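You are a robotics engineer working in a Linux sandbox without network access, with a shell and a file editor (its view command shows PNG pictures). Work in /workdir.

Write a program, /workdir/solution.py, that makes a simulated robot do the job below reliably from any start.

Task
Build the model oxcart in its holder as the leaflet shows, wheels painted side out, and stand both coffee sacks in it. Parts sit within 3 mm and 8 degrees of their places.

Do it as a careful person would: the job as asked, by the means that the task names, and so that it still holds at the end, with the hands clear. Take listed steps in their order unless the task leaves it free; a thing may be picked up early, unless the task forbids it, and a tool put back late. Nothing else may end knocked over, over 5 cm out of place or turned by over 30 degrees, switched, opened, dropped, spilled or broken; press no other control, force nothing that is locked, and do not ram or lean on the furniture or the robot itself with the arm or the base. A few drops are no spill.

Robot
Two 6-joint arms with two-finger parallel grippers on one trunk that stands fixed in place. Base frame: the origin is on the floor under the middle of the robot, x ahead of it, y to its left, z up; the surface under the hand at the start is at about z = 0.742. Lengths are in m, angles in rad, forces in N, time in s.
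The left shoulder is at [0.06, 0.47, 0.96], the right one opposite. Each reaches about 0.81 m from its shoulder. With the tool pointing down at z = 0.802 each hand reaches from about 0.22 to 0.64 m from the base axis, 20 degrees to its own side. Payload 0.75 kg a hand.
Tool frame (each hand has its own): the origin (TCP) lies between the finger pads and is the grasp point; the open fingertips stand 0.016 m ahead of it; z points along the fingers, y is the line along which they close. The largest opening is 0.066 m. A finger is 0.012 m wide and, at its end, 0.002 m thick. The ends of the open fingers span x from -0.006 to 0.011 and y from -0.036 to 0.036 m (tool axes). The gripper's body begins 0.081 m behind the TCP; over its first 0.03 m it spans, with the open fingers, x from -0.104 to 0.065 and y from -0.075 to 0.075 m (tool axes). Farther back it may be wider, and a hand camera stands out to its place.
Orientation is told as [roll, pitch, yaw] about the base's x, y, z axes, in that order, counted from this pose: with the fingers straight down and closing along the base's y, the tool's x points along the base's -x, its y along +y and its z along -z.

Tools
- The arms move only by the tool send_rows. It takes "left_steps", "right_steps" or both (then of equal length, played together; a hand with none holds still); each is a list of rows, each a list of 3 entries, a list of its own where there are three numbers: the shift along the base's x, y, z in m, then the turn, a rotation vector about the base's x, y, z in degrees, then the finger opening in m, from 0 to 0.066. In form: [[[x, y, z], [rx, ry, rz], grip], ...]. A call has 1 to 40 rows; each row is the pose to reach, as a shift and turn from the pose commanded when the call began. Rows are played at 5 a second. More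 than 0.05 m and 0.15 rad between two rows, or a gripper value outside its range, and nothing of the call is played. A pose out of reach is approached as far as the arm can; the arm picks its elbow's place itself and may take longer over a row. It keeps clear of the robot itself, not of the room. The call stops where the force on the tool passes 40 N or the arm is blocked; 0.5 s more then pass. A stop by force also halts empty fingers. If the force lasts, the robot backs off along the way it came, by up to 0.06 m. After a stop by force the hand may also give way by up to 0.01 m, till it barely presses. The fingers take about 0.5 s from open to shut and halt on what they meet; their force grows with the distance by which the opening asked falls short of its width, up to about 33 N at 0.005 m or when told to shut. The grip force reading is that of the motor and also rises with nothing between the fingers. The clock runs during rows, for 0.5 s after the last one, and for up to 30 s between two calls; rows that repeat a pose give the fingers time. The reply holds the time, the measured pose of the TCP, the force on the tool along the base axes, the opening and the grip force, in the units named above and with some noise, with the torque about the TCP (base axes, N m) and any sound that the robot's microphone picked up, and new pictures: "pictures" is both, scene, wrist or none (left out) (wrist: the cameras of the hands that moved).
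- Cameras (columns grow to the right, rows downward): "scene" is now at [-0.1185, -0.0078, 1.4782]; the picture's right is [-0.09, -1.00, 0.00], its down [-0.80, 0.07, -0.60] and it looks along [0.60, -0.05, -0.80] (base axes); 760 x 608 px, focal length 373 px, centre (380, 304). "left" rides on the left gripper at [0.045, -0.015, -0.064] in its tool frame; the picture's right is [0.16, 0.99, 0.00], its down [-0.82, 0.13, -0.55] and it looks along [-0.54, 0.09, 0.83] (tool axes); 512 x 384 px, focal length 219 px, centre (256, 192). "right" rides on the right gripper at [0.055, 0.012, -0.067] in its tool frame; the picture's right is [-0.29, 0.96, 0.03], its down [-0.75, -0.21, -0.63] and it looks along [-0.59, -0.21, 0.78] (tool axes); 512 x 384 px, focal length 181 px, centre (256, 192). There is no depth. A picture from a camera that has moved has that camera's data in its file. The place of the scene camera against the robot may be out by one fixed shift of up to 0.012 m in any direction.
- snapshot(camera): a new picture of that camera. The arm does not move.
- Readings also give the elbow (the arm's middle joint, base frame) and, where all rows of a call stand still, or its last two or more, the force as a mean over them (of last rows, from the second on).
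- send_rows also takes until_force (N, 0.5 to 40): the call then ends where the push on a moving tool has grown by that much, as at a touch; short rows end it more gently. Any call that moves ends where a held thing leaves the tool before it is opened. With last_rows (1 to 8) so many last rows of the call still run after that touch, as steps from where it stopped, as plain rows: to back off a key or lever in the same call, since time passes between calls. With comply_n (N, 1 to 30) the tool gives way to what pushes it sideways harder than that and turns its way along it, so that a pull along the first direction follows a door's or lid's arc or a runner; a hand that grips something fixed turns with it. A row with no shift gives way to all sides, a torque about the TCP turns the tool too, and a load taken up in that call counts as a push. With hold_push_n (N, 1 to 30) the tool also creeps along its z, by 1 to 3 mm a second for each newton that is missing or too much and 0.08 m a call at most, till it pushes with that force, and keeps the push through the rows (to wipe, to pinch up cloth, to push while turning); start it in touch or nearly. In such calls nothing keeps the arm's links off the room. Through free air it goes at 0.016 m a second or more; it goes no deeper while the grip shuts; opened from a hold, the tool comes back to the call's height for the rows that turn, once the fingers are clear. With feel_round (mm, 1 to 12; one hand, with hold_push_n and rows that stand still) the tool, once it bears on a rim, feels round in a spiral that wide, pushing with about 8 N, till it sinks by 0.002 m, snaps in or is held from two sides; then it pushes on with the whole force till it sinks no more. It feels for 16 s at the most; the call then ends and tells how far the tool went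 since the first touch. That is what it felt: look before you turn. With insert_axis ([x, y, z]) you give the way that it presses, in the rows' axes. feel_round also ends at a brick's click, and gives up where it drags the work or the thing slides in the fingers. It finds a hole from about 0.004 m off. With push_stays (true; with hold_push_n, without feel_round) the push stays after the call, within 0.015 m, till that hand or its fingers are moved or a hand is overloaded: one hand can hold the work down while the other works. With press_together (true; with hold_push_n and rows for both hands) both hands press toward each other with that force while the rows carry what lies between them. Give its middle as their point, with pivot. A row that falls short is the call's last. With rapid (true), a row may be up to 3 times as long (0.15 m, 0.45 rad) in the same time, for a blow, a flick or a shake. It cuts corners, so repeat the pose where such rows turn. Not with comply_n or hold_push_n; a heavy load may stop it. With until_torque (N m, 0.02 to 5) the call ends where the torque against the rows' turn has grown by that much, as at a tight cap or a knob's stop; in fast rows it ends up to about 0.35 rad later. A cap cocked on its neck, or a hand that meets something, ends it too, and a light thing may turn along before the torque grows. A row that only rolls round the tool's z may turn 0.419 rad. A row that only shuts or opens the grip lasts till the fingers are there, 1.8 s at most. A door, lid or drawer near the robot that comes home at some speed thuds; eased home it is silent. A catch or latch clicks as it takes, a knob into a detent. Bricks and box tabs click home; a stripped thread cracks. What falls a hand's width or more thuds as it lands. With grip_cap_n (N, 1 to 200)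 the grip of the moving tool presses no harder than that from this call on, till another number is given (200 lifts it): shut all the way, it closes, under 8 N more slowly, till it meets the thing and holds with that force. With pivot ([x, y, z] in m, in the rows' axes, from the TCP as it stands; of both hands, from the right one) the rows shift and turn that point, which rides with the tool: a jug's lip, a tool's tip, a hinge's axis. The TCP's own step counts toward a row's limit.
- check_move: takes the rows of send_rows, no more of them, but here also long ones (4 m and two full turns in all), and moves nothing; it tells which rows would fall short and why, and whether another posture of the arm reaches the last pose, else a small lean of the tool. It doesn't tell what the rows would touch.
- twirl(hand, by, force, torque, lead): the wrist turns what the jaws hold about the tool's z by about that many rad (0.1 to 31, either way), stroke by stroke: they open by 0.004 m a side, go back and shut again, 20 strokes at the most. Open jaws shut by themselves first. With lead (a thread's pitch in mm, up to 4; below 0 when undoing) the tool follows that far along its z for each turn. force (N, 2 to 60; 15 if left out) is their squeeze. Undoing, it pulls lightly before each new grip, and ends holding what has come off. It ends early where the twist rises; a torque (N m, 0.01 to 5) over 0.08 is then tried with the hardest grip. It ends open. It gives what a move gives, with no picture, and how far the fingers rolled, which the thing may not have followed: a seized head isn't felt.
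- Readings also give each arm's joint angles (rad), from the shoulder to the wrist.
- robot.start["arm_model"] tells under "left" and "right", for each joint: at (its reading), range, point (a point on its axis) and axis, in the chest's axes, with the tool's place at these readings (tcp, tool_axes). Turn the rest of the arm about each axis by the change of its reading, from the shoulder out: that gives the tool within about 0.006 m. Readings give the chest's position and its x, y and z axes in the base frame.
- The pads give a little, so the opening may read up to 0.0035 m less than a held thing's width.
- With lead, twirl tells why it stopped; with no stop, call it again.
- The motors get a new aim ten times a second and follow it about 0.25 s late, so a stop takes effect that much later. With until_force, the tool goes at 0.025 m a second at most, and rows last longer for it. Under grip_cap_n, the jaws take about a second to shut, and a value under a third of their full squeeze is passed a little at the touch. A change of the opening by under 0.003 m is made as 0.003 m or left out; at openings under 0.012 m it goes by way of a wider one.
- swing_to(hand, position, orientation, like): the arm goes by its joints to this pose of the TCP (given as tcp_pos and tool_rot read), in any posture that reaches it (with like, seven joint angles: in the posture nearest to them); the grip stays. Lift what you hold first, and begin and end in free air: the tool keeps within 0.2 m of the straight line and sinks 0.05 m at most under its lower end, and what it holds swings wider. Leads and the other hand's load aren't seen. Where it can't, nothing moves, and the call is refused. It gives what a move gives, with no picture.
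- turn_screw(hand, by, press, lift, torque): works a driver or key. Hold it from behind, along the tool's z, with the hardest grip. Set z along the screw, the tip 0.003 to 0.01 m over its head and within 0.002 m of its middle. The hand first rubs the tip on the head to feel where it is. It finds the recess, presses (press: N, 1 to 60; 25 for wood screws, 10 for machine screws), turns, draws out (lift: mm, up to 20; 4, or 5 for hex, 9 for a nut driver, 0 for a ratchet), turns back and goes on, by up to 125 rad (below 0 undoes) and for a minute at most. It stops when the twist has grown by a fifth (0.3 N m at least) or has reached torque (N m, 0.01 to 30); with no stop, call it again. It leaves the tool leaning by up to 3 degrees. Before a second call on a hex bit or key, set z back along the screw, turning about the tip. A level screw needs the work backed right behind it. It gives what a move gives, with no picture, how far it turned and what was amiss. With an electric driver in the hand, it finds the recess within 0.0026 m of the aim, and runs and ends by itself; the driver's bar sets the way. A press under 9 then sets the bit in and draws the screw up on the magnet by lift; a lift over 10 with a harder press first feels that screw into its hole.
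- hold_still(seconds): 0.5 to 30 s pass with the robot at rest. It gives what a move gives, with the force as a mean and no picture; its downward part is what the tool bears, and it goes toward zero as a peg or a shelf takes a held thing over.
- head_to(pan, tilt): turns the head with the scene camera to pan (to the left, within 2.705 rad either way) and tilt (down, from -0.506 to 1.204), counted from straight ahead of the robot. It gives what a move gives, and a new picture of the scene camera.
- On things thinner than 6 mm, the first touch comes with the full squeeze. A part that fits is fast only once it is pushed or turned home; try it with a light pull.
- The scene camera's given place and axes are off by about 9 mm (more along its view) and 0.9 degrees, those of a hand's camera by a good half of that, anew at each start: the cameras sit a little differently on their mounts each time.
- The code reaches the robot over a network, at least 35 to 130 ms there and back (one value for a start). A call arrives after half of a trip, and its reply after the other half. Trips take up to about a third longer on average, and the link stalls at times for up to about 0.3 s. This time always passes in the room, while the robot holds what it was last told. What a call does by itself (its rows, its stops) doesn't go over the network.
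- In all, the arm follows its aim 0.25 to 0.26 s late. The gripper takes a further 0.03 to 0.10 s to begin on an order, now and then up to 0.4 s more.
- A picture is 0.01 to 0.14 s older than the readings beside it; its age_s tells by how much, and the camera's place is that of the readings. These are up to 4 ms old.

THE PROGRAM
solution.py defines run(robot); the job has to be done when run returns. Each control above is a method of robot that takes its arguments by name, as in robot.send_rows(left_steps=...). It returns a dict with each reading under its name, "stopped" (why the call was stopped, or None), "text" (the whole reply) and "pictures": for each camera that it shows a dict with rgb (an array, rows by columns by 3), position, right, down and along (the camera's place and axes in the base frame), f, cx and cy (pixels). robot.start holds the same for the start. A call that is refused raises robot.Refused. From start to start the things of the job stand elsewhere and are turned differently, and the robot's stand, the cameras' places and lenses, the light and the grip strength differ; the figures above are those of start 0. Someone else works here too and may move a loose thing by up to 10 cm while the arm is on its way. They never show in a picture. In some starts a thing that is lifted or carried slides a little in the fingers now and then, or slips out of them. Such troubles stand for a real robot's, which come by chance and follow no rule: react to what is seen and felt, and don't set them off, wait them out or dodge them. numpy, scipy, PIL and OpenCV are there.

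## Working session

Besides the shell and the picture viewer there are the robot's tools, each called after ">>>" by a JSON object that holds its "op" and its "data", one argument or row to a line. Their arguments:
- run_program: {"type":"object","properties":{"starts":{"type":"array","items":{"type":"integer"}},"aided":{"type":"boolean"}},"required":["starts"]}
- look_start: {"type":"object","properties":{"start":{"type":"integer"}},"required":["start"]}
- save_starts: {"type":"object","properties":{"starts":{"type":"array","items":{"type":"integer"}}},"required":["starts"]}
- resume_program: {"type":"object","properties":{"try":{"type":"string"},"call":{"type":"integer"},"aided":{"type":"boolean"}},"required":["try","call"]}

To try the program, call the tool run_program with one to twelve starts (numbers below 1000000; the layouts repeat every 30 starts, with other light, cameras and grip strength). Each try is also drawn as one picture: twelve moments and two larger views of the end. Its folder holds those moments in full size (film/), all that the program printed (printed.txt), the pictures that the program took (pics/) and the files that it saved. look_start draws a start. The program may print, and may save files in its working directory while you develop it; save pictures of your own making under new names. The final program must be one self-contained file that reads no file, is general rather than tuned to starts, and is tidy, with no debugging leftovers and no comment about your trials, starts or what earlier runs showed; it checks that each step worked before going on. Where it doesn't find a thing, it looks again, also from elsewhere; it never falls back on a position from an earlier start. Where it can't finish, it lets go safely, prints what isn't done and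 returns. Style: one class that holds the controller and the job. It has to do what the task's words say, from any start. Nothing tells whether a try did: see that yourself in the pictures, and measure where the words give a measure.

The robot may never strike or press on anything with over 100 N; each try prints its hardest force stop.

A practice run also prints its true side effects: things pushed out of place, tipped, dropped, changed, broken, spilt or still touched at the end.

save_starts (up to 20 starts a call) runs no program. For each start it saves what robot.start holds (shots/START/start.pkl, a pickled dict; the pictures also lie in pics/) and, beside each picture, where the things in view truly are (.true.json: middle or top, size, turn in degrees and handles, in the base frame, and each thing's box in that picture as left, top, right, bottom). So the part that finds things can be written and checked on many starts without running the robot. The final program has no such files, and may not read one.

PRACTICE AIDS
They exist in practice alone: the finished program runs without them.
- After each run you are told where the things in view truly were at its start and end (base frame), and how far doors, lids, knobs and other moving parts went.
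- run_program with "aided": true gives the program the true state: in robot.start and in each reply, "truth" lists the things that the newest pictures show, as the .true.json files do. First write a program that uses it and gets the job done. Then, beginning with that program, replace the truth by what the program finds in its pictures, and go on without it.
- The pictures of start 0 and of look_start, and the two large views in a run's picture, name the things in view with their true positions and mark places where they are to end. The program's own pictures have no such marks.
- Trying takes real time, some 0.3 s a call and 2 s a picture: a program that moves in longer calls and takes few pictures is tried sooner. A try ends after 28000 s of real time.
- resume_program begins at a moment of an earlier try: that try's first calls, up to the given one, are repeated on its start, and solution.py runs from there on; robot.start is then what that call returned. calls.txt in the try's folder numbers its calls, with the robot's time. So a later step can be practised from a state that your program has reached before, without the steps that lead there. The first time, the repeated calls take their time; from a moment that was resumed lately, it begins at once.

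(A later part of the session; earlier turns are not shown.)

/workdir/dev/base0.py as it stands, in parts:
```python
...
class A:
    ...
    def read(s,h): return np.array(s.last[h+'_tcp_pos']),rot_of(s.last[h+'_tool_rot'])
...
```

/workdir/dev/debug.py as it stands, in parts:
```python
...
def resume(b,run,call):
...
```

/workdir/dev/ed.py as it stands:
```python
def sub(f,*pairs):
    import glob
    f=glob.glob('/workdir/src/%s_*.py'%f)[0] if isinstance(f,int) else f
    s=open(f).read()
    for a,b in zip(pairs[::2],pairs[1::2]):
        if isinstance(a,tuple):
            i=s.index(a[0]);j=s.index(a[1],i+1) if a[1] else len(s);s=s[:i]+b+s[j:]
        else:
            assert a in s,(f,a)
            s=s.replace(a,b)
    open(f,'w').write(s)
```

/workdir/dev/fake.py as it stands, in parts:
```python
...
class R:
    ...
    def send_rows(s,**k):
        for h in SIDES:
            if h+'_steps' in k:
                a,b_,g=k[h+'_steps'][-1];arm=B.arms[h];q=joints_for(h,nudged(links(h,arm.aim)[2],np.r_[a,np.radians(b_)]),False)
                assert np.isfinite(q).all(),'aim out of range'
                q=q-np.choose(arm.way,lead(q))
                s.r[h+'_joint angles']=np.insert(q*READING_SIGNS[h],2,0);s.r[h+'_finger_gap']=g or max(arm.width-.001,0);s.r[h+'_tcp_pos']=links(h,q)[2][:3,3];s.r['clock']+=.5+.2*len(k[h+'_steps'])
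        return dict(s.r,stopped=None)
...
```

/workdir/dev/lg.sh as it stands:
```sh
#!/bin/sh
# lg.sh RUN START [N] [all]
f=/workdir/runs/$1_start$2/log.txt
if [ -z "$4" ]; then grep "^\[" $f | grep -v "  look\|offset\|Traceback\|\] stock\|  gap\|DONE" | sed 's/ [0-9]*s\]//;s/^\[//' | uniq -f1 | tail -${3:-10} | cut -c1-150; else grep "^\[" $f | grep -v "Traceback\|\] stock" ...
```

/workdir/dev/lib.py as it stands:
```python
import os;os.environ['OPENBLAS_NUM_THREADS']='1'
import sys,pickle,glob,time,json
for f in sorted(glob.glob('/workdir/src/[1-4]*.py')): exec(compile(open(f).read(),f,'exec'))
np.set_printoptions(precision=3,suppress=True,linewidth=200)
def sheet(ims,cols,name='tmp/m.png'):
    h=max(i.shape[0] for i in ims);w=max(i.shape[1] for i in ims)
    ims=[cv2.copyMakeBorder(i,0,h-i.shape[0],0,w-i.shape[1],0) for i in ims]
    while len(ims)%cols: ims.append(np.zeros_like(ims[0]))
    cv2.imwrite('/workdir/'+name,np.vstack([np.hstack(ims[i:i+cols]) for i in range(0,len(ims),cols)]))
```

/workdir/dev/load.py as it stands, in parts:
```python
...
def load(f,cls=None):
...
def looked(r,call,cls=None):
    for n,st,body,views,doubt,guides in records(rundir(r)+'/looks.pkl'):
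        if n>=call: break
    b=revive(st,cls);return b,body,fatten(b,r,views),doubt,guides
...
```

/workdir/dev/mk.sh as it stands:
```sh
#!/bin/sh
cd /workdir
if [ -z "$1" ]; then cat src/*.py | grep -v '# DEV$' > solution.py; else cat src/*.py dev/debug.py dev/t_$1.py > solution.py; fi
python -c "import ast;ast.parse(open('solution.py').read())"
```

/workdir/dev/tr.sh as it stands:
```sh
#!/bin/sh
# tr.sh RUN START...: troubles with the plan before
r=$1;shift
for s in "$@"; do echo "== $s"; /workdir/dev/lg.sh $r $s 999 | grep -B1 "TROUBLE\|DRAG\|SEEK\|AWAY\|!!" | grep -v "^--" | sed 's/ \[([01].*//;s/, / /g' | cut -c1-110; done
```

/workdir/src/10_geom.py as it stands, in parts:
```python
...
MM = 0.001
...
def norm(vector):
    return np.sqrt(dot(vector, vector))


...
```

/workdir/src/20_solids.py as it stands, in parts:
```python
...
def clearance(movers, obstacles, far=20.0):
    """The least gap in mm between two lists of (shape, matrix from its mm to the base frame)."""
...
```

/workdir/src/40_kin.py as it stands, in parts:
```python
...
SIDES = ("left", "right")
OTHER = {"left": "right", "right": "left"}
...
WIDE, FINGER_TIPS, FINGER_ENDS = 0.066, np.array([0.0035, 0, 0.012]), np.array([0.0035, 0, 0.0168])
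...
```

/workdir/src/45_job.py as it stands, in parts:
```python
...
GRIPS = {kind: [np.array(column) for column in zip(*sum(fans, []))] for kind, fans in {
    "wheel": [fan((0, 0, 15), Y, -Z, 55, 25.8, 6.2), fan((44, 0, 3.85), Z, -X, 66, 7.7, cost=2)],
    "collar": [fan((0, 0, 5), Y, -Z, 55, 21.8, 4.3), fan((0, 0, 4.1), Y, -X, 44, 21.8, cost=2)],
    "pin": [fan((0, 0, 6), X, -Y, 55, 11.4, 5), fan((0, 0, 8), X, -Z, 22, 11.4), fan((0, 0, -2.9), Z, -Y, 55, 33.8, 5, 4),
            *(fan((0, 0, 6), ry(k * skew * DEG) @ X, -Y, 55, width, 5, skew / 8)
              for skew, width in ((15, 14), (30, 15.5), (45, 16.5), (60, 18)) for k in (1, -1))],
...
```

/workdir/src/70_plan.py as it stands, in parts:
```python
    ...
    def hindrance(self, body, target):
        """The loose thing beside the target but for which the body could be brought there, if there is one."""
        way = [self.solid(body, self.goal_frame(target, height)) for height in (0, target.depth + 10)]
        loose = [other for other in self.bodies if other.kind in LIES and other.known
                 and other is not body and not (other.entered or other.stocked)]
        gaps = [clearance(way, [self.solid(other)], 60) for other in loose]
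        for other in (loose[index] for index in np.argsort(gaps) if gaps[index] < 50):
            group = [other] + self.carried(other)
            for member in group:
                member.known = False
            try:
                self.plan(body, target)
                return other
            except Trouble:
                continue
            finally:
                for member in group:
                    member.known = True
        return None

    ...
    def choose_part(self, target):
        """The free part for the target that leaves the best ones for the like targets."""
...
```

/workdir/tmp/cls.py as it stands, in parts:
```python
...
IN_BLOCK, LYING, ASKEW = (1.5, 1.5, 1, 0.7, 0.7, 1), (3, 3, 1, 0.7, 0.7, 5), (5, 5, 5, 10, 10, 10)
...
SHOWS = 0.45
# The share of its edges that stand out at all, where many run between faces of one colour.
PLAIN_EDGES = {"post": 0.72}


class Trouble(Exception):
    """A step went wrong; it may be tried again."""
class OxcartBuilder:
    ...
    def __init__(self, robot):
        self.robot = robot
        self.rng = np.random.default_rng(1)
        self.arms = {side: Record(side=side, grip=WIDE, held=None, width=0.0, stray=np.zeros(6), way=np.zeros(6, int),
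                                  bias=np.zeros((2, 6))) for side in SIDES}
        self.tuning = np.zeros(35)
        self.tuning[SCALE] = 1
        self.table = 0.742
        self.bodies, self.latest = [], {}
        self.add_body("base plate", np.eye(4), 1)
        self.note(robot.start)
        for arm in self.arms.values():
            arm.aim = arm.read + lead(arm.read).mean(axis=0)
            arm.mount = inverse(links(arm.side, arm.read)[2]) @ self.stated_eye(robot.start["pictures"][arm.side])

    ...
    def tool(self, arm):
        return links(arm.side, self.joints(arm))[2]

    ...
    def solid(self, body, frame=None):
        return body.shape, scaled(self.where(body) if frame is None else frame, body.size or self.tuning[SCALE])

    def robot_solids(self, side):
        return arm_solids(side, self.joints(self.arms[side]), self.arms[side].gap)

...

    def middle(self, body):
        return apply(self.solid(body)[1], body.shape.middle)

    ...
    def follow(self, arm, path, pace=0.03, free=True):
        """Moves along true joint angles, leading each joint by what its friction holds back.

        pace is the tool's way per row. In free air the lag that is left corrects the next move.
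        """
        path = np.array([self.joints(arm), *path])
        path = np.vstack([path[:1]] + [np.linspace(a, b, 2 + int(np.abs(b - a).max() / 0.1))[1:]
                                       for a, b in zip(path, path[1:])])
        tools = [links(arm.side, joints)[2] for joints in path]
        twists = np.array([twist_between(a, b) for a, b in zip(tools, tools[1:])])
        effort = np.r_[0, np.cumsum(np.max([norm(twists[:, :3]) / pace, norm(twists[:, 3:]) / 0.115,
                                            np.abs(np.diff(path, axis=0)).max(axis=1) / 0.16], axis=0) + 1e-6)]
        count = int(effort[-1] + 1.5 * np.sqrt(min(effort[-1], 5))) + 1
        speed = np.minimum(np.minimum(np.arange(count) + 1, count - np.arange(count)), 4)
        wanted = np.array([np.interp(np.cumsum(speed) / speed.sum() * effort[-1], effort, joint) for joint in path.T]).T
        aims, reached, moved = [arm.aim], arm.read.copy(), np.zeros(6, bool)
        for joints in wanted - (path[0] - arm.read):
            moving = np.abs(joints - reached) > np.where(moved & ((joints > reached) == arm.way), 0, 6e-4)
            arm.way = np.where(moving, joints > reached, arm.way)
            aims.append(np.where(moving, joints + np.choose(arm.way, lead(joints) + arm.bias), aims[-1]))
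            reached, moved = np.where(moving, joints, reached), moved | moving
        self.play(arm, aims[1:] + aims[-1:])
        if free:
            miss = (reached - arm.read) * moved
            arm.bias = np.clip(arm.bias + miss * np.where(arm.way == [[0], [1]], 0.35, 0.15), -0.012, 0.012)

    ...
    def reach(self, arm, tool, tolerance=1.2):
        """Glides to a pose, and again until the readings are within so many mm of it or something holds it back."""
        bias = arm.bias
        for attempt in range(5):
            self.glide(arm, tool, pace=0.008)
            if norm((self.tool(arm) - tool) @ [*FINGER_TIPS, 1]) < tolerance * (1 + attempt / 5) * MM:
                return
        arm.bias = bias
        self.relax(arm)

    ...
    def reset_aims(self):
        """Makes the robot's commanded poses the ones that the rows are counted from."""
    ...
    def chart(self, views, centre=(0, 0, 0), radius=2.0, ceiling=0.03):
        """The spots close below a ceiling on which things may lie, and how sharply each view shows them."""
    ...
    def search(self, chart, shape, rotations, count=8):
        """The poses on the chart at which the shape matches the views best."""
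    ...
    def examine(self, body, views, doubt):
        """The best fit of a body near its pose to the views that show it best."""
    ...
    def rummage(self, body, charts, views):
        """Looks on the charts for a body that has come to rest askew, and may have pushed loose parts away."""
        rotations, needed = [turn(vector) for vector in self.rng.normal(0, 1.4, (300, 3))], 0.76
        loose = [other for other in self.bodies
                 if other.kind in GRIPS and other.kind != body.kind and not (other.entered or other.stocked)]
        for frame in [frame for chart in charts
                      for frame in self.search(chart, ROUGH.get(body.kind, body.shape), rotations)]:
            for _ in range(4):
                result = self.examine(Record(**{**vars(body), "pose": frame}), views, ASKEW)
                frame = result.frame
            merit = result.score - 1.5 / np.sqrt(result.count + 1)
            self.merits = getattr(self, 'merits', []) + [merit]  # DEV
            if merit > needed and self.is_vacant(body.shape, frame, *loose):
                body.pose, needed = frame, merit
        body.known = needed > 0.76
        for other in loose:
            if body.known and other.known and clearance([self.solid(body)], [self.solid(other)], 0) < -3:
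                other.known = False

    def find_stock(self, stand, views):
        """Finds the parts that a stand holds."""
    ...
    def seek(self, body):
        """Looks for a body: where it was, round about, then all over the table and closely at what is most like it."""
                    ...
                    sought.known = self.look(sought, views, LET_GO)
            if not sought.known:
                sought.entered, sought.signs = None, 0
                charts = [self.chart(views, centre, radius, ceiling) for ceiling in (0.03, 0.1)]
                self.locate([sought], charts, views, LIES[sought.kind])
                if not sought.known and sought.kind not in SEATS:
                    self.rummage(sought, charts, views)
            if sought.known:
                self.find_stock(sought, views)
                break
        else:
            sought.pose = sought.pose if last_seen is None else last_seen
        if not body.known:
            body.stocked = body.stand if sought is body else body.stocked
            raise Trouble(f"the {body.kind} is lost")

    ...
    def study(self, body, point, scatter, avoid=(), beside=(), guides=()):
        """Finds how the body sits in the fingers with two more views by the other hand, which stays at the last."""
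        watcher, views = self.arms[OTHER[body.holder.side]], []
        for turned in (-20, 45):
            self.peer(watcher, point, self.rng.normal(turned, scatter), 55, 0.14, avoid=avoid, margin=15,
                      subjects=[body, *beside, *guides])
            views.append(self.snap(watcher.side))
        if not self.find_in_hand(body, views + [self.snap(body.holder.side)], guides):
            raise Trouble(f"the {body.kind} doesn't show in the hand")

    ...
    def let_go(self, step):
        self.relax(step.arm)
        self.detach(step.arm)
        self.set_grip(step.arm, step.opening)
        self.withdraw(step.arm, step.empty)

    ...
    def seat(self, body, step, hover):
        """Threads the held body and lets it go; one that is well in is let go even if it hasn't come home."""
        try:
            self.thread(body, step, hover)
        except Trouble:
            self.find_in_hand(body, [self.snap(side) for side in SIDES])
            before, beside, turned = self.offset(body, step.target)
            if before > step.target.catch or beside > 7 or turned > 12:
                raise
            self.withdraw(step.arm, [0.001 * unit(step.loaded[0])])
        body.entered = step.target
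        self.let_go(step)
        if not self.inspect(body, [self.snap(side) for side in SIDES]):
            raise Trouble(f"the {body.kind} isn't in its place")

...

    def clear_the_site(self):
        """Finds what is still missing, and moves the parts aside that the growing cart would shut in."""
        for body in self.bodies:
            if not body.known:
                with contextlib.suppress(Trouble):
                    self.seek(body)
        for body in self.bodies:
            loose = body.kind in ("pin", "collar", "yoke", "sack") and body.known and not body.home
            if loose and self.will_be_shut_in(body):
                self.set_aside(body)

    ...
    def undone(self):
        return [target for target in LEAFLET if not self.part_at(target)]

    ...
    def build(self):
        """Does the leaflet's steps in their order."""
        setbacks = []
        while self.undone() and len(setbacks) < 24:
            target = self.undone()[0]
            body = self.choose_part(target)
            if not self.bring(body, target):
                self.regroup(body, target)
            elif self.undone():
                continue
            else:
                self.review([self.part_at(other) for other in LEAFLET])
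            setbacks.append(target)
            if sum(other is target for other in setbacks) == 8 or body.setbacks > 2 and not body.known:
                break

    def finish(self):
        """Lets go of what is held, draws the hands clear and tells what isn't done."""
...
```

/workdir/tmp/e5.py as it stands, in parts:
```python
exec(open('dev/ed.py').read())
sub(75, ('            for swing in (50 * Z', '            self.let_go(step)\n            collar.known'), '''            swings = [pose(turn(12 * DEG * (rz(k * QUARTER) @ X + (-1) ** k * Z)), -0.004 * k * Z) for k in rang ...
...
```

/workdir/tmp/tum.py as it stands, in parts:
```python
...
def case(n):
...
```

View /workdir/tmp/m.png

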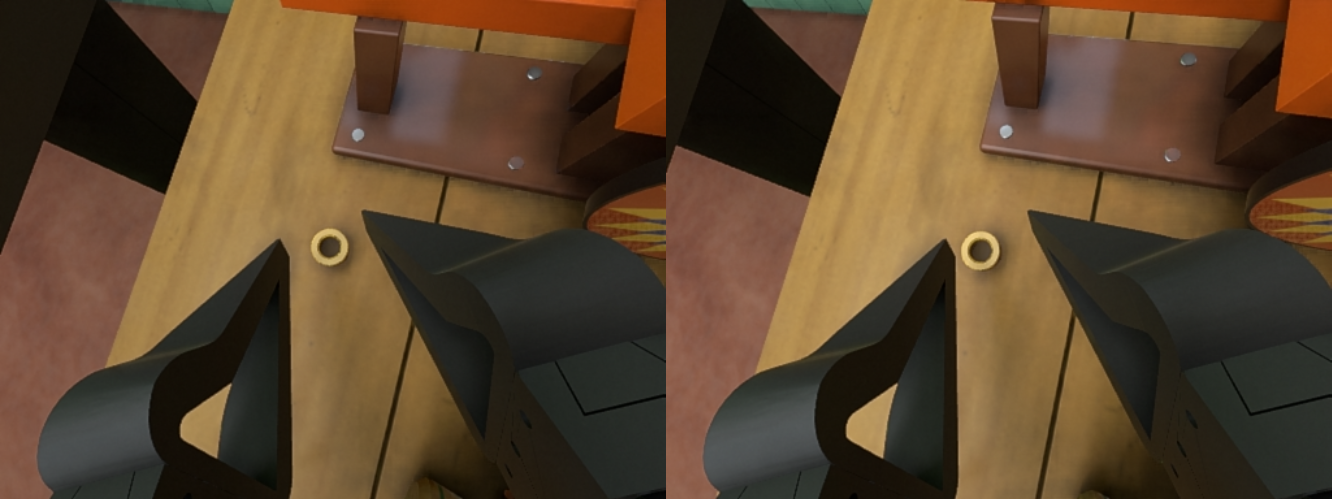

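```bash
cd /workdir && python - <<'EOF'
exec(open('dev/ed.py').read())
sub(50,'''    def middle(self, body):''','''    def loose_parts(self):
        return [body for body in self.bodies
                if body.kind in GRIPS and body.known and not (body.entered or body.stocked or body.holder)]

    def middle(self, body):''')
sub(65,'''        loose = [other for other in self.bodies
                 if other.kind in GRIPS and other.kind != body.kind and not (other.entered or other.stocked)]
''','''        loose = [other for other in self.loose_parts() if other.kind != body.kind]
''',
'''        for other in loose:
            if body.known and other.known and clearance([self.solid(body)], [self.solid(other)], 0) < -3:
                other.known = False
''','''
    def check_neighbours(self, body, views):
        """Notes which of the loose parts round a body are no longer where they were."""
        for other in self.loose_parts():
            if other is not body and norm(self.middle(other) - self.middle(body)) < 0.12:
                result = self.examine(other, views, LYING)
                self.merits = [other.kind, result.score, result.count]  # DEV
                other.known = result.score > SHOWS or result.count < 150
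''',
'''                self.find_stock(sought, views)
                break
''','''                self.find_stock(sought, views)
                self.check_neighbours(sought, views)
                break
''')
sub(80,'''    def clear_the_site(self):
        """Finds what is still missing, and moves the parts aside that the growing cart would shut in."""
        for body in self.bodies:
            if not body.known:
                with contextlib.suppress(Trouble):
                    self.seek(body)
''','''    def find_missing(self):
        for body in self.bodies:
            if not (body.known or body.setbacks):
                try:
                    self.seek(body)
                except Trouble:
                    body.setbacks += 1

    def clear_the_site(self):
        """Moves the parts aside that the growing cart would shut in."""
        self.find_missing()
''',
'''            target = self.undone()[0]
            body = self.choose_part(target)
''','''            self.find_missing()
            target = self.undone()[0]
            body = self.choose_part(target)
''')
EOF
sed -n 384,420p src/70_plan.py
cat > tmp/tum3.py <<'EOF'
__name__='x';exec(open('tmp/tum.py').read())
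b,body,views,true=case(261);c=b.middle(body)
ch=[b.chart(views,c,0.16,k) for k in (0.03,0.1)]
b.rummage(body,ch,views);print(body.known,b.middle(body))
for o in b.loose_parts():
    r=b.examine(o,views,LYING);print(o.kind,round(norm(b.middle(o)-b.middle(body)),2),round(r.score,2),r.count)
EOF
OPENBLAS_NUM_THREADS=1 python tmp/tum3.py; dev/tr.sh 035 250
```

```text
    def easiest_take(self, body, frame, ghosts=(), target=None):
        """The best of the plainest ways to take the body at this pose."""
        grips, obstacles, best = self.grips(body), [*self.scenery(body), *ghosts], Record(cost=np.inf)
        options = self.options(body, grips, [frame])
        costs = self.taking_cost(options)
        for index in np.argsort(costs)[:200 if target else 40]:
            if costs[index] < best.cost:
                step = self.station(body, grips, options, index, obstacles, target, True)
                step.cost += costs[index]
                best = step if step.cost < best.cost else best
        return best

    def choose_part(self, target):
        """The free part for the target that leaves the best ones for the like targets."""
        targets = [target] + [other for other in LEAFLET
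                              if other.kind == target.kind and other is not target and not self.part_at(other)]
        bodies = [body for body in self.bodies if body.kind == target.kind and not body.home]
        costs = np.full((len(targets), len(bodies)), 60.0)
        for row, other in zip(costs, targets):
            choices = self.choices(bodies[0], other)
            hold = self.prospects(choices)[0][2]
            for number, body in enumerate(bodies):
                if body.known:
                    first = self.options(body, choices.grips, [self.where(body)])
                    row[number] = (self.taking_cost(first) + hold[first.side, first.grip]).min(initial=60)
        begun = np.array([bool(body.holder) or body.entered is target for body in bodies])
        costs[0] = 1.01 * costs[0] + [8 * body.setbacks for body in bodies] - 99 * begun
        costs[0] += [20 * bool(body.stocked and np.isinf(self.easiest_take(body, body.pose).cost)) for body in bodies]
        return bodies[min(itertools.permutations(range(len(bodies))), key=lambda order: costs[:, order].trace())[0]]

    def will_be_shut_in(self, body):
        """Whether the growing cart would hit the body or make it hard to take."""
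        ghosts = self.ghosts()
        return (clearance([self.solid(body)], ghosts) < 12
                or not self.easiest_take(body, body.pose, ghosts).cost < self.easiest_take(body, body.pose).cost + 1.5)
True [ 0.38 -0.23  0.77]
wheel 0.0 0.92 2313
yoke 0.63 0.86 37
sack 0.25 0.95 65
sack 0.02 0.41 231
collar 0.09 0.89 255
collar 0.5 0.82 68
pin 0.45 0.78 67
pin 0.51 0.86 40
pin 0.56 0.79 12
== 250
743 PLAN 14 yoke  fL5 [353.1 386.6 766.5]
825 TROUBLE the yoke doesn't go in
828 PLAN 14 yoke  fL10 [294.2 36.8 844.6]
878 TROUBLE the arm is held back
962 PLAN 16 sack  pR33>fR33 [334.5 -328.1 732.5]
989 TROUBLE the fingers missed the sack
989 PLAN 16 sack  pR33>fR33 [333.2 -329.3 731.7]
1015 TROUBLE the fingers missed the sack
1015 PLAN 16 sack  pR33>fR33 [334.9 -329.8 731.8]
1041 TROUBLE the fingers missed the sack
1041 FAILED sack
1048 SEEK sack True ([333.9 -329.6 732.7] [0.0 0.0 1.0])
1048 PLAN 16 sack  pR33>fR33 [453.9 -373.1 732.3]
1074 TROUBLE the fingers missed the sack
1074 PLAN 16 sack  pR33>fR33 [453.5 -374.2 732.5]
1080 TROUBLE the arm is held back
```

```bash
cd /workdir && python - <<'EOF'
exec(open('dev/ed.py').read())
sub(65,"other.known = result.score > SHOWS or result.count < 150","other.known = result.score > 0.55 or result.count < 150")
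EOF
dev/lg.sh 035 250 735 890 | cut -c1-130 | grep -v "look" | awk 'NR%1==0' | cut -c1-70 | paste - - | head -50; awk '$1>=872&&$1<=884||$1>=960&&$1<=975' runs/035_start250/moves.txt | cut -c1-190
```

```text
741 gap 14.5 of 14.96	743 PLAN 14 yoke  fL5 [353.1 386.6 766.5]
755 offset [13.6 1.7 1.8]	755 offset [13.6 1.7 1.8]
760 offset [15.5 2.6 1.6]	760 offset [15.5 2.6 1.6]
765 offset [21.4 3.4 1.2]	765 offset [21.4 3.4 1.2]
770 offset [25.3 3.8 1.5]	770 offset [25.3 3.8 1.5]
782 offset [25.8 5.0 1.4]	782 offset [25.8 5.0 1.4]
787 offset [26.1 5.8 1.4]	787 offset [26.1 5.8 1.4]
792 offset [26.0 3.6 1.5]	792 offset [26.0 3.6 1.5]
797 offset [30.6 4.4 1.5]	797 offset [30.6 4.4 1.5]
809 offset [34.9 1.6 1.8]	809 offset [34.9 1.6 1.8]
814 offset [34.9 4.7 1.3]	814 offset [34.9 4.7 1.3]
819 offset [34.3 5.0 1.2]	819 offset [34.3 5.0 1.2]
824 offset [34.1 6.5 1.2]	824 offset [34.1 6.5 1.2]
825 offset [52.3 1.5 1.2]	825 TROUBLE the yoke doesn't go in
826 gap 14.4 of 14.96	828 PLAN 14 yoke  fL10 [294.2 36.8 844.6]
839 offset [34.6 5.2 1.9]	839 offset [34.6 5.2 1.9]
844 offset [34.3 6.3 2.0]	844 offset [34.3 6.3 2.0]
849 offset [33.1 7.5 2.2]	849 offset [33.1 7.5 2.2]
854 offset [34.6 6.7 1.8]	854 offset [34.6 6.7 1.8]
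866 offset [34.2 8.2 2.5]	866 offset [34.2 8.2 2.5]
871 offset [34.7 8.5 2.4]	871 offset [34.7 8.5 2.4]
878 offset [34.5 7.8 3.0]	878 TROUBLE the arm is held back
879 gap 14.4 of 15.4	881 PLAN 14 yoke  fL17 [300.3 42.9 827.3]
872 l yok 0.012 False go [-6.0, -2.9, -11.8] err [6.0, 4.5, 30.3] q [2.2, -47.4, -42.6, 56.7, 97.6, -65.1] lag [12.3, 29.7, 40.1, -67.2, -110.1, 75.6] 100110
873 l yok 0.012 True go [-6.0, -4.5, -40.5] err [2.6, 3.1, 33.0] q [-6.8, -60.1, -31.4, 62.1, 90.3, -74.7] lag [11.7, 64.8, 40.9, -75.6, -105.8, 88.2] 011001
883 r - go [119.7, -534.6, 225.5] err [-0.1, 0.6, 1.6] q [6.3, -3.5, -1.7, -6.2, -0.3, 6.9] lag [-8.8, -15.4, -0.7, 7.6, -0.2, -5.5] 001111
884 l yok go [-5.7, -70.9, -12.0] err [0.2, -0.6, 0.9] q [1.1, -7.1, 8.7, -3.2, -10.5, -1.5] lag [-3.2, -3.1, -22.7, 4.2, 9.5, 3.5] 010111
960 l - 0.008 False go [1.2, 37.0, 15.2] err [0.1, 0.0, -2.1] q [-1.8, 3.2, -0.5, -3.4, -6.2, 3.4] lag [3.9, -26.7, 0.4, 4.7, 7.3, -4.8] 101110
963 l - go [37.3, 426.4, 261.8] err [-0.1, -0.5, 0.3] q [-1.8, -2.4, 1.4, 0.3, -1.8, 3.9] lag [4.3, -16.5, -15.9, 1.2, 1.4, -5.4] 100110
965 r - go [116.3, -374.8, -65.2] err [-4.3, 9.6, 26.6] q [25.7, -60.1, -6.2, 8.6, 52.1, 33.5] lag [-28.6, 30.8, 5.7, -8.1, -54.3, -33.4] 001110
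967 r - 0.008 True go [-8.6, -9.1, -45.9] err [-4.1, 6.7, 23.8] q [17.7, -60.2, 3.7, 8.4, 45.1, 22.2] lag [-29.7, 63.1, -2.0, -13.2, -58.5, -33.8] 011000
968 r - 0.008 True go [4.1, -6.7, -23.8] err [-3.1, 5.5, 22.8] q [15.4, -57.5, 2.4, 4.8, 42.6, 22.6] lag [-29.9, 62.4, -14.5, -12.5, -58.1, -36.1] 010000
969 r - 0.008 True go [3.1, -5.5, -22.8] err [-0.5, 6.1, 23.6] q [15.0, -60.7, -0.7, 4.5, 36.1, 19.4] lag [-29.5, 65.7, -12.2, -13.9, -51.6, -32.9] 010000
970 r - 0.008 True go [0.5, -6.1, -23.6] err [-3.4, 5.0, 23.1] q [15.0, -58.8, 3.4, 3.5, 44.0, 19.6] lag [-29.5, 63.7, -2.8, -14.5, -59.5, -33.1] 011000
971 r - 0.008 True go [3.4, -5.0, -23.1] err [-2.6, 5.3, 23.0] q [16.2, -57.4, 0.5, 1.6, 43.4, 22.6] lag [-30.7, 62.3, -13.7, -13.8, -58.9, -36.1] 010000
974 r - 0.008 True go [-1.8, -9.9, -55.2] err [-4.4, 4.8, 23.3] q [17.3, -62.5, 8.4, 0.7, 45.4, 20.5] lag [-29.3, 65.7, -6.7, -9.2, -58.7, -32.1] 011000
975 r - 0.008 True go [4.4, -4.8, -23.3] err [-2.6, 5.2, 22.8] q [16.1, -62.8, 7.2, 1.9, 38.0, 21.9] lag [-30.6, 68.0, -20.0, -6.8, -53.5, -35.4] 010000
```

```bash
cd /workdir && awk '($1>=743&&$1<=762)||($1>=884&&$1<=965&&$2=="r")' runs/035_start250/moves.txt | cut -c1-180; sed -n '751p;752p' runs/035_start250/calls.txt; head -c 600 runs/035_start250/printed.txt; for f in runs/02[5-9]*/moves.txt runs/03*/moves.txt; do python - $f <<'EOF'
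import sys,re,numpy as np
out=[]
for l in open(sys.argv[1]):
    if 'False' in l or ' True' in l: continue
    e=np.array(eval(re.search(r'err (\[.*?\])',l).group(1)))
    if np.linalg.norm(e)>9: out.append(l.split()[0]+l.split()[1]+':%d'%np.linalg.norm(e))
if out: print(sys.argv[1][5:-10],*out[:12])
EOF
done
```

```text
744 l yok go [-61.0, -349.2, 50.7] err [-1.0, -1.1, 2.9] q [-3.6, -5.6, -0.1, 2.4, 0.7, 3.1] lag [0.8, -3.9, -2.1, -3.7, -4.2, -2.0] 011001
746 r - go [-9.8, 400.9, -262.5] err [0.8, -0.5, -0.3] q [-1.7, -1.7, -0.5, -2.6, -4.9, -10.6] lag [4.1, -3.4, -1.9, 4.2, 1.4, 12.0] 111101
749 r - go [-129.1, 103.2, 73.4] err [-1.5, -0.4, 1.5] q [0.5, -6.7, 1.9, 9.9, -1.9, -8.1] lag [-3.0, -0.3, -16.4, -11.4, -1.5, 9.8] 010001
752 l yok 0.012 True go [-0.0, 0.0, -14.0] err [0.8, 0.6, 3.2] q [10.6, -5.2, -2.3, -24.1, 7.0, 13.9] lag [-12.2, -2.3, 0.2, 25.7, -10.8, -17.0] 011100
755 l yok 0.003 False go [-1.0, -0.3, -15.0] err [-0.7, 0.4, 12.7] q [10.7, -18.5, -11.2, -32.6, 32.5, 19.8] lag [-16.0, 12.9, 9.9, 42.6, -38.7, -27.8] 011100
756 l yok 0.012 False go [0.7, -0.4, 9.1] err [0.1, 0.1, 11.6] q [10.2, -11.3, -20.5, -27.7, 36.7, 22.6] lag [-15.5, -21.3, 6.6, 38.0, -38.4, -24.7] 000111
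757 l yok 0.012 True go [-0.1, -0.1, -21.8] err [0.4, 0.3, 14.5] q [10.1, -19.9, -14.8, -25.1, 34.6, 17.7] lag [-15.3, 14.3, 13.5, 35.1, -40.8, -25.7] 011100
760 l yok 0.003 False go [-0.2, 0.1, -26.4] err [-1.5, 0.6, 14.2] q [7.7, -17.6, -18.2, -27.7, 45.7, 11.6] lag [-16.5, 18.9, 22.1, 41.2, -61.2, -25.1] 011100
761 l yok 0.012 False go [1.5, -0.6, 7.6] err [-0.5, -0.1, 15.8] q [7.2, -14.3, -29.6, -22.9, 51.9, 13.7] lag [-16.0, -15.3, 17.9, 36.7, -58.7, -18.5] 000111
762 l yok 0.012 True go [0.5, 0.1, -26.0] err [-1.5, 0.1, 15.4] q [7.4, -21.3, -15.4, -27.2, 39.6, 13.9] lag [-16.2, 22.6, 19.2, 40.7, -55.1, -27.4] 011100
885 r - go [39.8, 420.4, -264.0] err [-0.1, 0.2, 0.9] q [1.3, -3.6, -0.9, -5.0, -1.9, 4.4] lag [1.1, -4.8, -13.6, 6.7, 1.4, -6.0] 110110
888 r - go [-202.6, 115.5, 56.4] err [-6.1, 10.3, 28.3] q [8.1, -12.1, -87.8, 25.3, 58.5, -77.7] lag [-10.6, 3.2, 85.3, -26.8, -62.0, 79.1] 011001
912 r - go [169.1, -546.9, 176.8] err [-6.8, 10.3, 28.8] q [41.9, -14.3, -85.8, -11.0, 93.6, 40.6] lag [-39.5, -4.4, 84.3, 8.8, -98.1, -38.1] 101001
943 r - go [-30.3, 466.9, -298.5] err [-5.8, 10.4, 27.2] q [33.2, -76.4, 6.1, -8.3, -42.8, 67.4] lag [-31.6, 70.8, -7.7, 9.9, 38.4, -66.8] 111101
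945 r - go [-35.8, 56.1, 15.9] err [-6.7, 12.0, 28.9] q [15.3, -13.7, -83.1, 42.6, 69.3, -68.2] lag [-13.5, 5.7, 80.5, -44.0, -72.1, 69.0] 111001
965 r - go [116.3, -374.8, -65.2] err [-4.3, 9.6, 26.6] q [25.7, -60.1, -6.2, 8.6, 52.1, 33.5] lag [-28.6, 30.8, 5.7, -8.1, -54.3, -33.4] 001110
751 1482.4 s snapshot
752 1484.2 s send_rows
co~ co~ wh wh co co pi pi po po po po si si en en Setback: the yoke doesn't go in.
Setback: the arm is held back.
yo** pi Setback: the fingers missed the sack.
Setback: the fingers missed the sack.
Setback: the fingers missed the sack.
sa*** FAILED Setback: the fingers missed the sack.
Setback: the arm is held back.
sa** sa The oxcart is built.
calls 1226 clock 2479 real 2847 wait 2125 cpu 377
025_start58 1170r:21
025_start61 740r:9
025_start99 545l:17
026_start49 644r:9
027_start120 577r:11
027_start125 438l:10
028_start116 1012r:10
028_start123 447l:21
029_start101 434r:9
029_start105 772r:9
029_start127 1397l:17
029_start129 38l:11 766l:13 943r:10
035_start240 584r:11
035_start250 583r:13 830l:39 888r:30 912r:31 943r:29 945r:32 965r:28 991r:30 1017r:28 1043r:27 1045r:29 1047r:30
035_start261 382r:12 384r:11 386r:9 450r:13 452r:11 454r:10 456r:13 458r:12 460r:9 462r:11 490r:12 492r:10
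```

```bash
cd /workdir && cat > solution.py <<'EOF'
def run(robot):
    print(repr(robot.start["stopped"]), robot.start["text"][:700], list(robot.start))
EOF
```

```text
(no output)
```

>>> {"op": "resume_program", "data": {
  "try": "035_start250",
  "call": 888
}}

```text
start 250: the program ran to its end; ended at 1791 s after 0 calls; force stops 0; side effects: cart yoke is still touched; picture: runs/038_start250/film.png
truly, at the start (base frame, m): painted wheel middle [0.33, 0.141, 0.744], turned 3.0 degrees; axle collar middle [0.568, 0.09, 0.736], turned 1.0 degrees; painted wheel middle [0.343, -0.156, 0.744], turned 120.0 degrees; axle collar middle [0.592, -0.06, 0.736], turned -95.0 degrees; grooved post middle [0.548, 0.367, 0.783], turned 77.0 degrees; grooved post middle [0.537, 0.32, 0.783], turned 77.0 degrees; grooved post middle [0.525, 0.273, 0.783], turned 77.0 degrees; grooved post middle [0.514, 0.225, 0.783], turned 77.0 degrees; linchpin middle [0.723, 0.257, 0.738], turned 167.0 degrees; linchpin middle [0.234, 0.096, 0.738], turned 89.0 degrees; linchpin middle [0.676, 0.158, 0.738], turned -167.0 degrees; side board middle [0.485, -0.179, 0.767], turned -1.0 degrees; side board middle [0.483, -0.257, 0.767], turned -1.0 degrees; end board middle [0.484, -0.218, 0.767], turned 179.0 degrees; end board middle [0.483, -0.296, 0.767], turned 179.0 degrees; ox yoke middle [0.364, 0.383, 0.743], turned 97.0 degrees
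truly, at the end (base frame, m): painted wheel middle [0.481, 0.093, 0.789], turned 178.0 degrees; axle collar middle [0.482, 0.11, 0.789], turned -2.0 degrees; painted wheel middle [0.477, -0.036, 0.789], turned -1.0 degrees; grooved post middle [0.539, 0.063, 0.841], turned 177.0 degrees; grooved post middle [0.536, -0.011, 0.841], turned 87.0 degrees; grooved post middle [0.422, 0.068, 0.841], turned -89.0 degrees; grooved post middle [0.42, -0.007, 0.841], turned -3.0 degrees; linchpin middle [0.723, 0.257, 0.738], turned 167.0 degrees; linchpin middle [0.482, 0.121, 0.792], turned 71.0 degrees; linchpin middle [0.476, -0.064, 0.792], turned 108.0 degrees; side board middle [0.478, -0.008, 0.842], turned -2.0 degrees; side board middle [0.48, 0.066, 0.842], turned -2.0 degrees; end board middle [0.538, 0.026, 0.842], turned -92.0 degrees; end board middle [0.422, 0.031, 0.842], turned 88.0 degrees; ox yoke middle [0.302, 0.034, 0.828], turned 88.0 degrees; little coffee sack middle [0.336, -0.333, 0.766], turned -130.0 degrees
None clock: 1791.3
left_tcp_pos: [0.2932, -0.0117, 0.8404]
left_tool_rot: [0.094, 0.236, -1.625]
left_contact_force: [-3.3, 8.8, 0.1]
left_wrist_torque: [-0.14, -0.01, 0.0]
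left_finger_gap: 0.0144
left_gripper_force: 33.2
left_joint angles: [1.189, 0.916, 0.0, 0.862, -0.185, 1.539, -0.426]
left_elbow: [0.162, 0.2161, 1.096]
right_tcp_pos: [0.174, 0.033, 0.9225]
right_tool_rot: [-0.974, 0.136, 1.65]
right_contact_force: [-0.6, 0.4, 1.4]
right_wrist_torque: [-0.04, 0.02, -0.09]
right_finger_gap: 0.066
right_gripper_force: 0.1
right_joint angles: [1.674, 0.675, 0.0, 1.318, -0.984, 1.429, 0.25]
right_elbow: [0.0361, -0.2371, 1.1571]
right joints allow a turn about the tool's z of: [2.793, -3.316]
che ['stopped', 'text', 'clock', 'left_tcp_pos', 'left_tool_rot', 'left_contact_force', 'left_wrist_torque', 'left_finger_gap', 'left_gripper_force', 'left_joint angles', 'left_elbow', 'right_tcp_pos', 'right_tool_rot', 'right_contact_force', 'right_wrist_torque', 'right_finger_gap', 'right_gripper_force', 'right_joint angles', 'right_elbow', "right joints allow a turn about the tool's z of", 'chest position', 'chest axes', 'head pan, tilt', 'pictures', 'arm_model']
```

```bash
cd /workdir && cat > solution.py <<'EOF'
def run(robot):
    print(robot.start["text"][690:])
    for rows in ([[[0,0,-0.005*k],[0,0,0],0.066] for k in range(1,6)], [[[0,0,0.005*k],[0,0,0],0.066] for k in range(1,6)]):
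        r=robot.send_rows(right_steps=rows)
        print(r["stopped"],r["right_tcp_pos"],r["right_contact_force"],[l for l in r["text"].split("\n") if not l.startswith(("left_","right_","chest","head","clock"))])
EOF
cat > tmp/h.py <<'EOF'
exec(open('dev/load.py').read())
for c in (751,754,759,890):
    b,body,views,doubt,guides=looked('035_250',c)
    for side in SIDES:
        S=b.robot_solids(side)
        print(c,side,[(n,round(clearance([s],[b.solid(b.bodies[0])],80)),round(clearance([s],b.robot_solids(OTHER[side]),80))) for n,s in zip(('f1','f2','palm','fore'),S)])
EOF
OPENBLAS_NUM_THREADS=1 python tmp/h.py
```

```text
751 left [('f1', 80, 80), ('f2', 80, 42), ('palm', 80, 22), ('fore', 80, 41)]
751 right [('f1', 48, 28), ('f2', 58, 22), ('palm', 80, 39), ('fore', 80, 80)]
754 left [('f1', 80, 77), ('f2', 80, 38), ('palm', 69, 17), ('fore', 80, 25)]
754 right [('f1', 49, 20), ('f2', 59, 17), ('palm', 80, 25), ('fore', 80, 80)]
759 left [('f1', 80, 78), ('f2', 80, 37), ('palm', 80, 20), ('fore', 80, 28)]
759 right [('f1', 49, 24), ('f2', 59, 20), ('palm', 80, 28), ('fore', 80, 80)]
890 left [('f1', 80, 80), ('f2', 78, 54), ('palm', 61, 33), ('fore', 80, 46)]
890 right [('f1', 43, 43), ('f2', 80, 33), ('palm', 64, 46), ('fore', 80, 80)]
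```

>>> {"op": "resume_program", "data": {
  "try": "035_start250",
  "call": 888
}}

```text
start 250: the program ran to its end; ended at 1795 s after 2 calls; force stops 0; side effects: cart yoke is still touched; picture: runs/039_start250/film.png
truly, at the start (base frame, m): painted wheel middle [0.33, 0.141, 0.744], turned 3.0 degrees; axle collar middle [0.568, 0.09, 0.736], turned 1.0 degrees; painted wheel middle [0.343, -0.156, 0.744], turned 120.0 degrees; axle collar middle [0.592, -0.06, 0.736], turned -95.0 degrees; grooved post middle [0.548, 0.367, 0.783], turned 77.0 degrees; grooved post middle [0.537, 0.32, 0.783], turned 77.0 degrees; grooved post middle [0.525, 0.273, 0.783], turned 77.0 degrees; grooved post middle [0.514, 0.225, 0.783], turned 77.0 degrees; linchpin middle [0.723, 0.257, 0.738], turned 167.0 degrees; linchpin middle [0.234, 0.096, 0.738], turned 89.0 degrees; linchpin middle [0.676, 0.158, 0.738], turned -167.0 degrees; side board middle [0.485, -0.179, 0.767], turned -1.0 degrees; side board middle [0.483, -0.257, 0.767], turned -1.0 degrees; end board middle [0.484, -0.218, 0.767], turned 179.0 degrees; end board middle [0.483, -0.296, 0.767], turned 179.0 degrees; ox yoke middle [0.364, 0.383, 0.743], turned 97.0 degrees
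truly, at the end (base frame, m): painted wheel middle [0.481, 0.093, 0.789], turned 178.0 degrees; axle collar middle [0.482, 0.11, 0.789], turned -2.0 degrees; painted wheel middle [0.477, -0.036, 0.789], turned -1.0 degrees; axle collar middle [0.477, -0.052, 0.789], turned 178.0 degrees; grooved post middle [0.539, 0.063, 0.841], turned 177.0 degrees; grooved post middle [0.536, -0.011, 0.841], turned 87.0 degrees; grooved post middle [0.422, 0.068, 0.841], turned -89.0 degrees; grooved post middle [0.42, -0.007, 0.841], turned -3.0 degrees; linchpin middle [0.482, 0.121, 0.792], turned 71.0 degrees; linchpin middle [0.476, -0.064, 0.792], turned 108.0 degrees; side board middle [0.48, 0.066, 0.842], turned -2.0 degrees; end board middle [0.538, 0.026, 0.842], turned -92.0 degrees; end board middle [0.422, 0.031, 0.842], turned 88.0 degrees; ox yoke middle [0.302, 0.034, 0.828], turned 88.0 degrees; little coffee sack middle [0.336, -0.333, 0.766], turned -130.0 degrees; little coffee sack middle [0.455, -0.379, 0.766], turned -146.0 degrees
3.316]
chest position: [-0.0002, -0.0, 0.9601]
chest axes: [[1.0, 0.0, 0.0], [0.0, 1.0, 0.0], [0.0, 0.0, 1.0]]
head pan, tilt: [0.068, 1.004]
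None [0.174, 0.0331, 0.8972] [0.2, 1.2, 1.6] ["right joints allow a turn about the tool's z of: [2.618, -3.316]"]
None [0.1749, 0.0293, 0.9039] [0.0, 1.2, -2.3] ["right joints allow a turn about the tool's z of: [2.793, -3.316]"]
```

```bash
cd /workdir && python - <<'EOF'
import glob,re,numpy as np
E=[]
for f in sorted(glob.glob('runs/02[7-9]*/moves.txt')+glob.glob('runs/035*/moves.txt')):
    if '250' in f or '261' in f: continue
    out=[]
    for l in open(f):
        if 'False' in l: continue
        e=np.array(eval(re.search(r'err (\[.*?\])',l).group(1)));E.append(np.linalg.norm(e))
        if E[-1]>7.5: out.append(l.split()[0]+l.split()[1]+('g' if 'True' in l else '')+':%d'%E[-1])
    if out: print(f[5:-10],*out[:14])
E=np.array(E);print(len(E),[(t,(E>t).sum()) for t in (4,5,6,7,8,9,10,12,15)])
EOF
awk '$1>=447&&$1<=452' runs/028_start123/moves.txt | cut -c1-170;awk '$1>=1397&&$1<=1404&&$2=="l"' runs/029_start127/moves.txt | cut -c1-170; grep -n "reset_aims\|self.follow" src/*.py
```

```text
027_start104 823r:7
027_start108 622r:8
027_start111 182r:7
027_start120 577r:11
027_start125 438l:10
028_start116 1012r:10
028_start123 320l:7 447l:21 449lg:34 450lg:34 451lg:33 452lg:14 693r:8
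028_start148 976r:7
029_start101 434r:9
029_start102 620l:7
029_start105 772r:9
029_start127 1397l:17
029_start129 38l:11 766l:13 943r:10
029_start178 1170l:8
035_start240 584r:11
035_start254 752r:8
10277 [(4, np.int64(349)), (5, np.int64(134)), (6, np.int64(52)), (7, np.int64(30)), (8, np.int64(19)), (9, np.int64(15)), (10, np.int64(13)), (12, np.int64(7)), (15, np.int64(5))]
447 l - go [55.3, 273.5, -90.1] err [8.1, -2.4, 20.3] q [0.4, -20.9, -17.7, -23.2, 10.9, -18.6] lag [2.5, 12.2, 3.1, 19.9, -14.0, 19.9] 110001
449 l - 0.008 True go [-9.1, -15.9, -33.9] err [12.6, 5.2, 32.1] q [15.4, -41.6, -16.2, -23.5, 16.9, -20.6] lag [-17.8, 40.3, 16.1, 28.3, -23.9, 28.5] 011001
450 l - 0.008 True go [-12.6, -5.2, -32.1] err [12.5, 3.2, 31.6] q [11.7, -43.1, -9.6, -31.5, 8.9, -21.4] lag [-19.5, 45.6, 15.1, 39.3, -21.8, 34.9] 011101
451 l - 0.008 True go [-12.5, -3.2, -31.6] err [12.6, 0.7, 31.1] q [5.9, -44.6, -7.7, -30.8, 0.0, -24.5] lag [-17.7, 47.0, 16.6, 44.3, -15.5, 38.0] 011101
452 l - 0.008 True go [-12.6, -0.7, -31.1] err [-7.3, -4.2, -11.3] q [-12.2, 5.2, 22.0, 9.1, -18.3, 20.7] lag [-1.7, -2.8, -12.5, 4.4, 2.8, -7.2] 011101
1397 l - go [-33.3, -76.1, -64.8] err [-2.3, -3.3, 17.4] q [-4.1, -31.0, 3.7, -6.0, -1.0, -1.2] lag [1.5, -6.0, -6.9, 7.8, -2.2, -0.7] 001100
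1399 l - go [-102.1, 550.9, 193.1] err [-2.3, -1.9, 2.1] q [-6.1, -12.5, 3.6, 0.7, 1.4, -5.3] lag [8.7, -6.0, -6.1, -2.1, -4.9, 6.8] 101001
src/50_class.py:138:                self.reset_aims()
src/50_class.py:177:        self.follow(arm, path[1:], pace, free)
src/50_class.py:240:                self.follow(arm, route)
src/50_class.py:265:    def reset_aims(self):
src/80_work.py:96:        self.reset_aims()
```

```bash
cd /workdir && python - <<'EOF'
exec(open('dev/ed.py').read())
sub(50,'''        pace is the tool's way per row. In free air the lag that is left corrects the next move.
''','''        pace is the tool's way per row. In free air the lag that is left corrects the next move; a large one
        means that the arm was held back, perhaps to keep clear of the other, and that its aim has changed.
''',
'''        if free:
            miss = (reached''','''        if free and norm((self.tool(arm) - tools[-1])[:3, 3]) > FAR_OFF:
            self.berth = min(self.berth + 10, 3 * BERTH)
            self.reset_aims()
        elif free:
            miss = (reached''',
'''            if norm((self.tool(arm) - tool) @ [*FINGER_TIPS, 1]) < tolerance * (1 + attempt / 5) * MM:
                return
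''','''            miss = norm((self.tool(arm) - tool) @ [*FINGER_TIPS, 1])
            if miss < tolerance * (1 + attempt / 5) * MM:
                return
            if attempt and miss > FAR_OFF:
                raise Trouble("the arm is held back")
''',
'''        self.table = 0.742
''','''        self.table, self.berth = 0.742, BERTH
''',
'''PLAIN_EDGES = {"post": 0.72}
''','''PLAIN_EDGES = {"post": 0.72}
# The gap in mm that a watching hand keeps, and the miss in m beyond which a move counts as held back.
BERTH, FAR_OFF = 15, 0.009
''')
sub(75,'''avoid=avoid, margin=15,''','''avoid=avoid, margin=self.berth,''',
'''        body.entered = step.target
        self.let_go(step)
''','''        body.entered, self.berth = step.target, BERTH
        self.let_go(step)
''')
EOF
cat > dev/t_res.py <<'EOF'
def test(b):
    global LIMIT,UNTIL
    LIMIT,UNTIL=14,7000
    resume(b,'035_start250',743)
    b.berth=BERTH
    b.build();b.finish()
EOF
sed -i 's/    if not hasattr(b,.latest.): b.latest/    vars(b).setdefault("berth",15)\n&/' dev/load.py; dev/mk.sh res
```

```text
(no output)
```

>>> {"op": "resume_program", "data": {
  "try": "035_start250",
  "call": 743,
  "aided": true
}}

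```text
start 250: the program ran to its end; ended at 1920 s after 200 calls; force stops 0; side effects: none; picture: runs/040_start250/film.png
truly, at the start (base frame, m): painted wheel middle [0.33, 0.141, 0.744], turned 3.0 degrees; axle collar middle [0.568, 0.09, 0.736], turned 1.0 degrees; painted wheel middle [0.343, -0.156, 0.744], turned 120.0 degrees; axle collar middle [0.592, -0.06, 0.736], turned -95.0 degrees; grooved post middle [0.548, 0.367, 0.783], turned 77.0 degrees; grooved post middle [0.537, 0.32, 0.783], turned 77.0 degrees; grooved post middle [0.525, 0.273, 0.783], turned 77.0 degrees; grooved post middle [0.514, 0.225, 0.783], turned 77.0 degrees; linchpin middle [0.723, 0.257, 0.738], turned 167.0 degrees; linchpin middle [0.234, 0.096, 0.738], turned 89.0 degrees; linchpin middle [0.676, 0.158, 0.738], turned -167.0 degrees; side board middle [0.485, -0.179, 0.767], turned -1.0 degrees; side board middle [0.483, -0.257, 0.767], turned -1.0 degrees; end board middle [0.484, -0.218, 0.767], turned 179.0 degrees; end board middle [0.483, -0.296, 0.767], turned 179.0 degrees; ox yoke middle [0.364, 0.383, 0.743], turned 97.0 degrees
truly, at the end (base frame, m): painted wheel middle [0.481, 0.093, 0.789], turned 178.0 degrees; axle collar middle [0.482, 0.11, 0.789], turned -2.0 degrees; painted wheel middle [0.477, -0.036, 0.789], turned -1.0 degrees; axle collar middle [0.476, -0.052, 0.789], turned 178.0 degrees; grooved post middle [0.539, 0.063, 0.841], turned 177.0 degrees; grooved post middle [0.536, -0.011, 0.841], turned 87.0 degrees; grooved post middle [0.422, 0.068, 0.841], turned -89.0 degrees; grooved post middle [0.42, -0.006, 0.841], turned -3.0 degrees; linchpin middle [0.302, 0.035, 0.807], turned 42.0 degrees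; linchpin middle [0.482, 0.121, 0.792], turned 70.0 degrees; linchpin middle [0.476, -0.064, 0.792], turned 108.0 degrees; side board middle [0.478, -0.008, 0.842], turned -2.0 degrees; side board middle [0.48, 0.066, 0.842], turned -2.0 degrees; end board middle [0.538, 0.026, 0.842], turned -92.0 degrees; end board middle [0.422, 0.031, 0.842], turned 88.0 degrees; ox yoke middle [0.302, 0.035, 0.805], turned 87.0 degrees
yo pi sa sa The oxcart is built.
calls 943 clock 1920 real 432 wait 385 cpu 49
```

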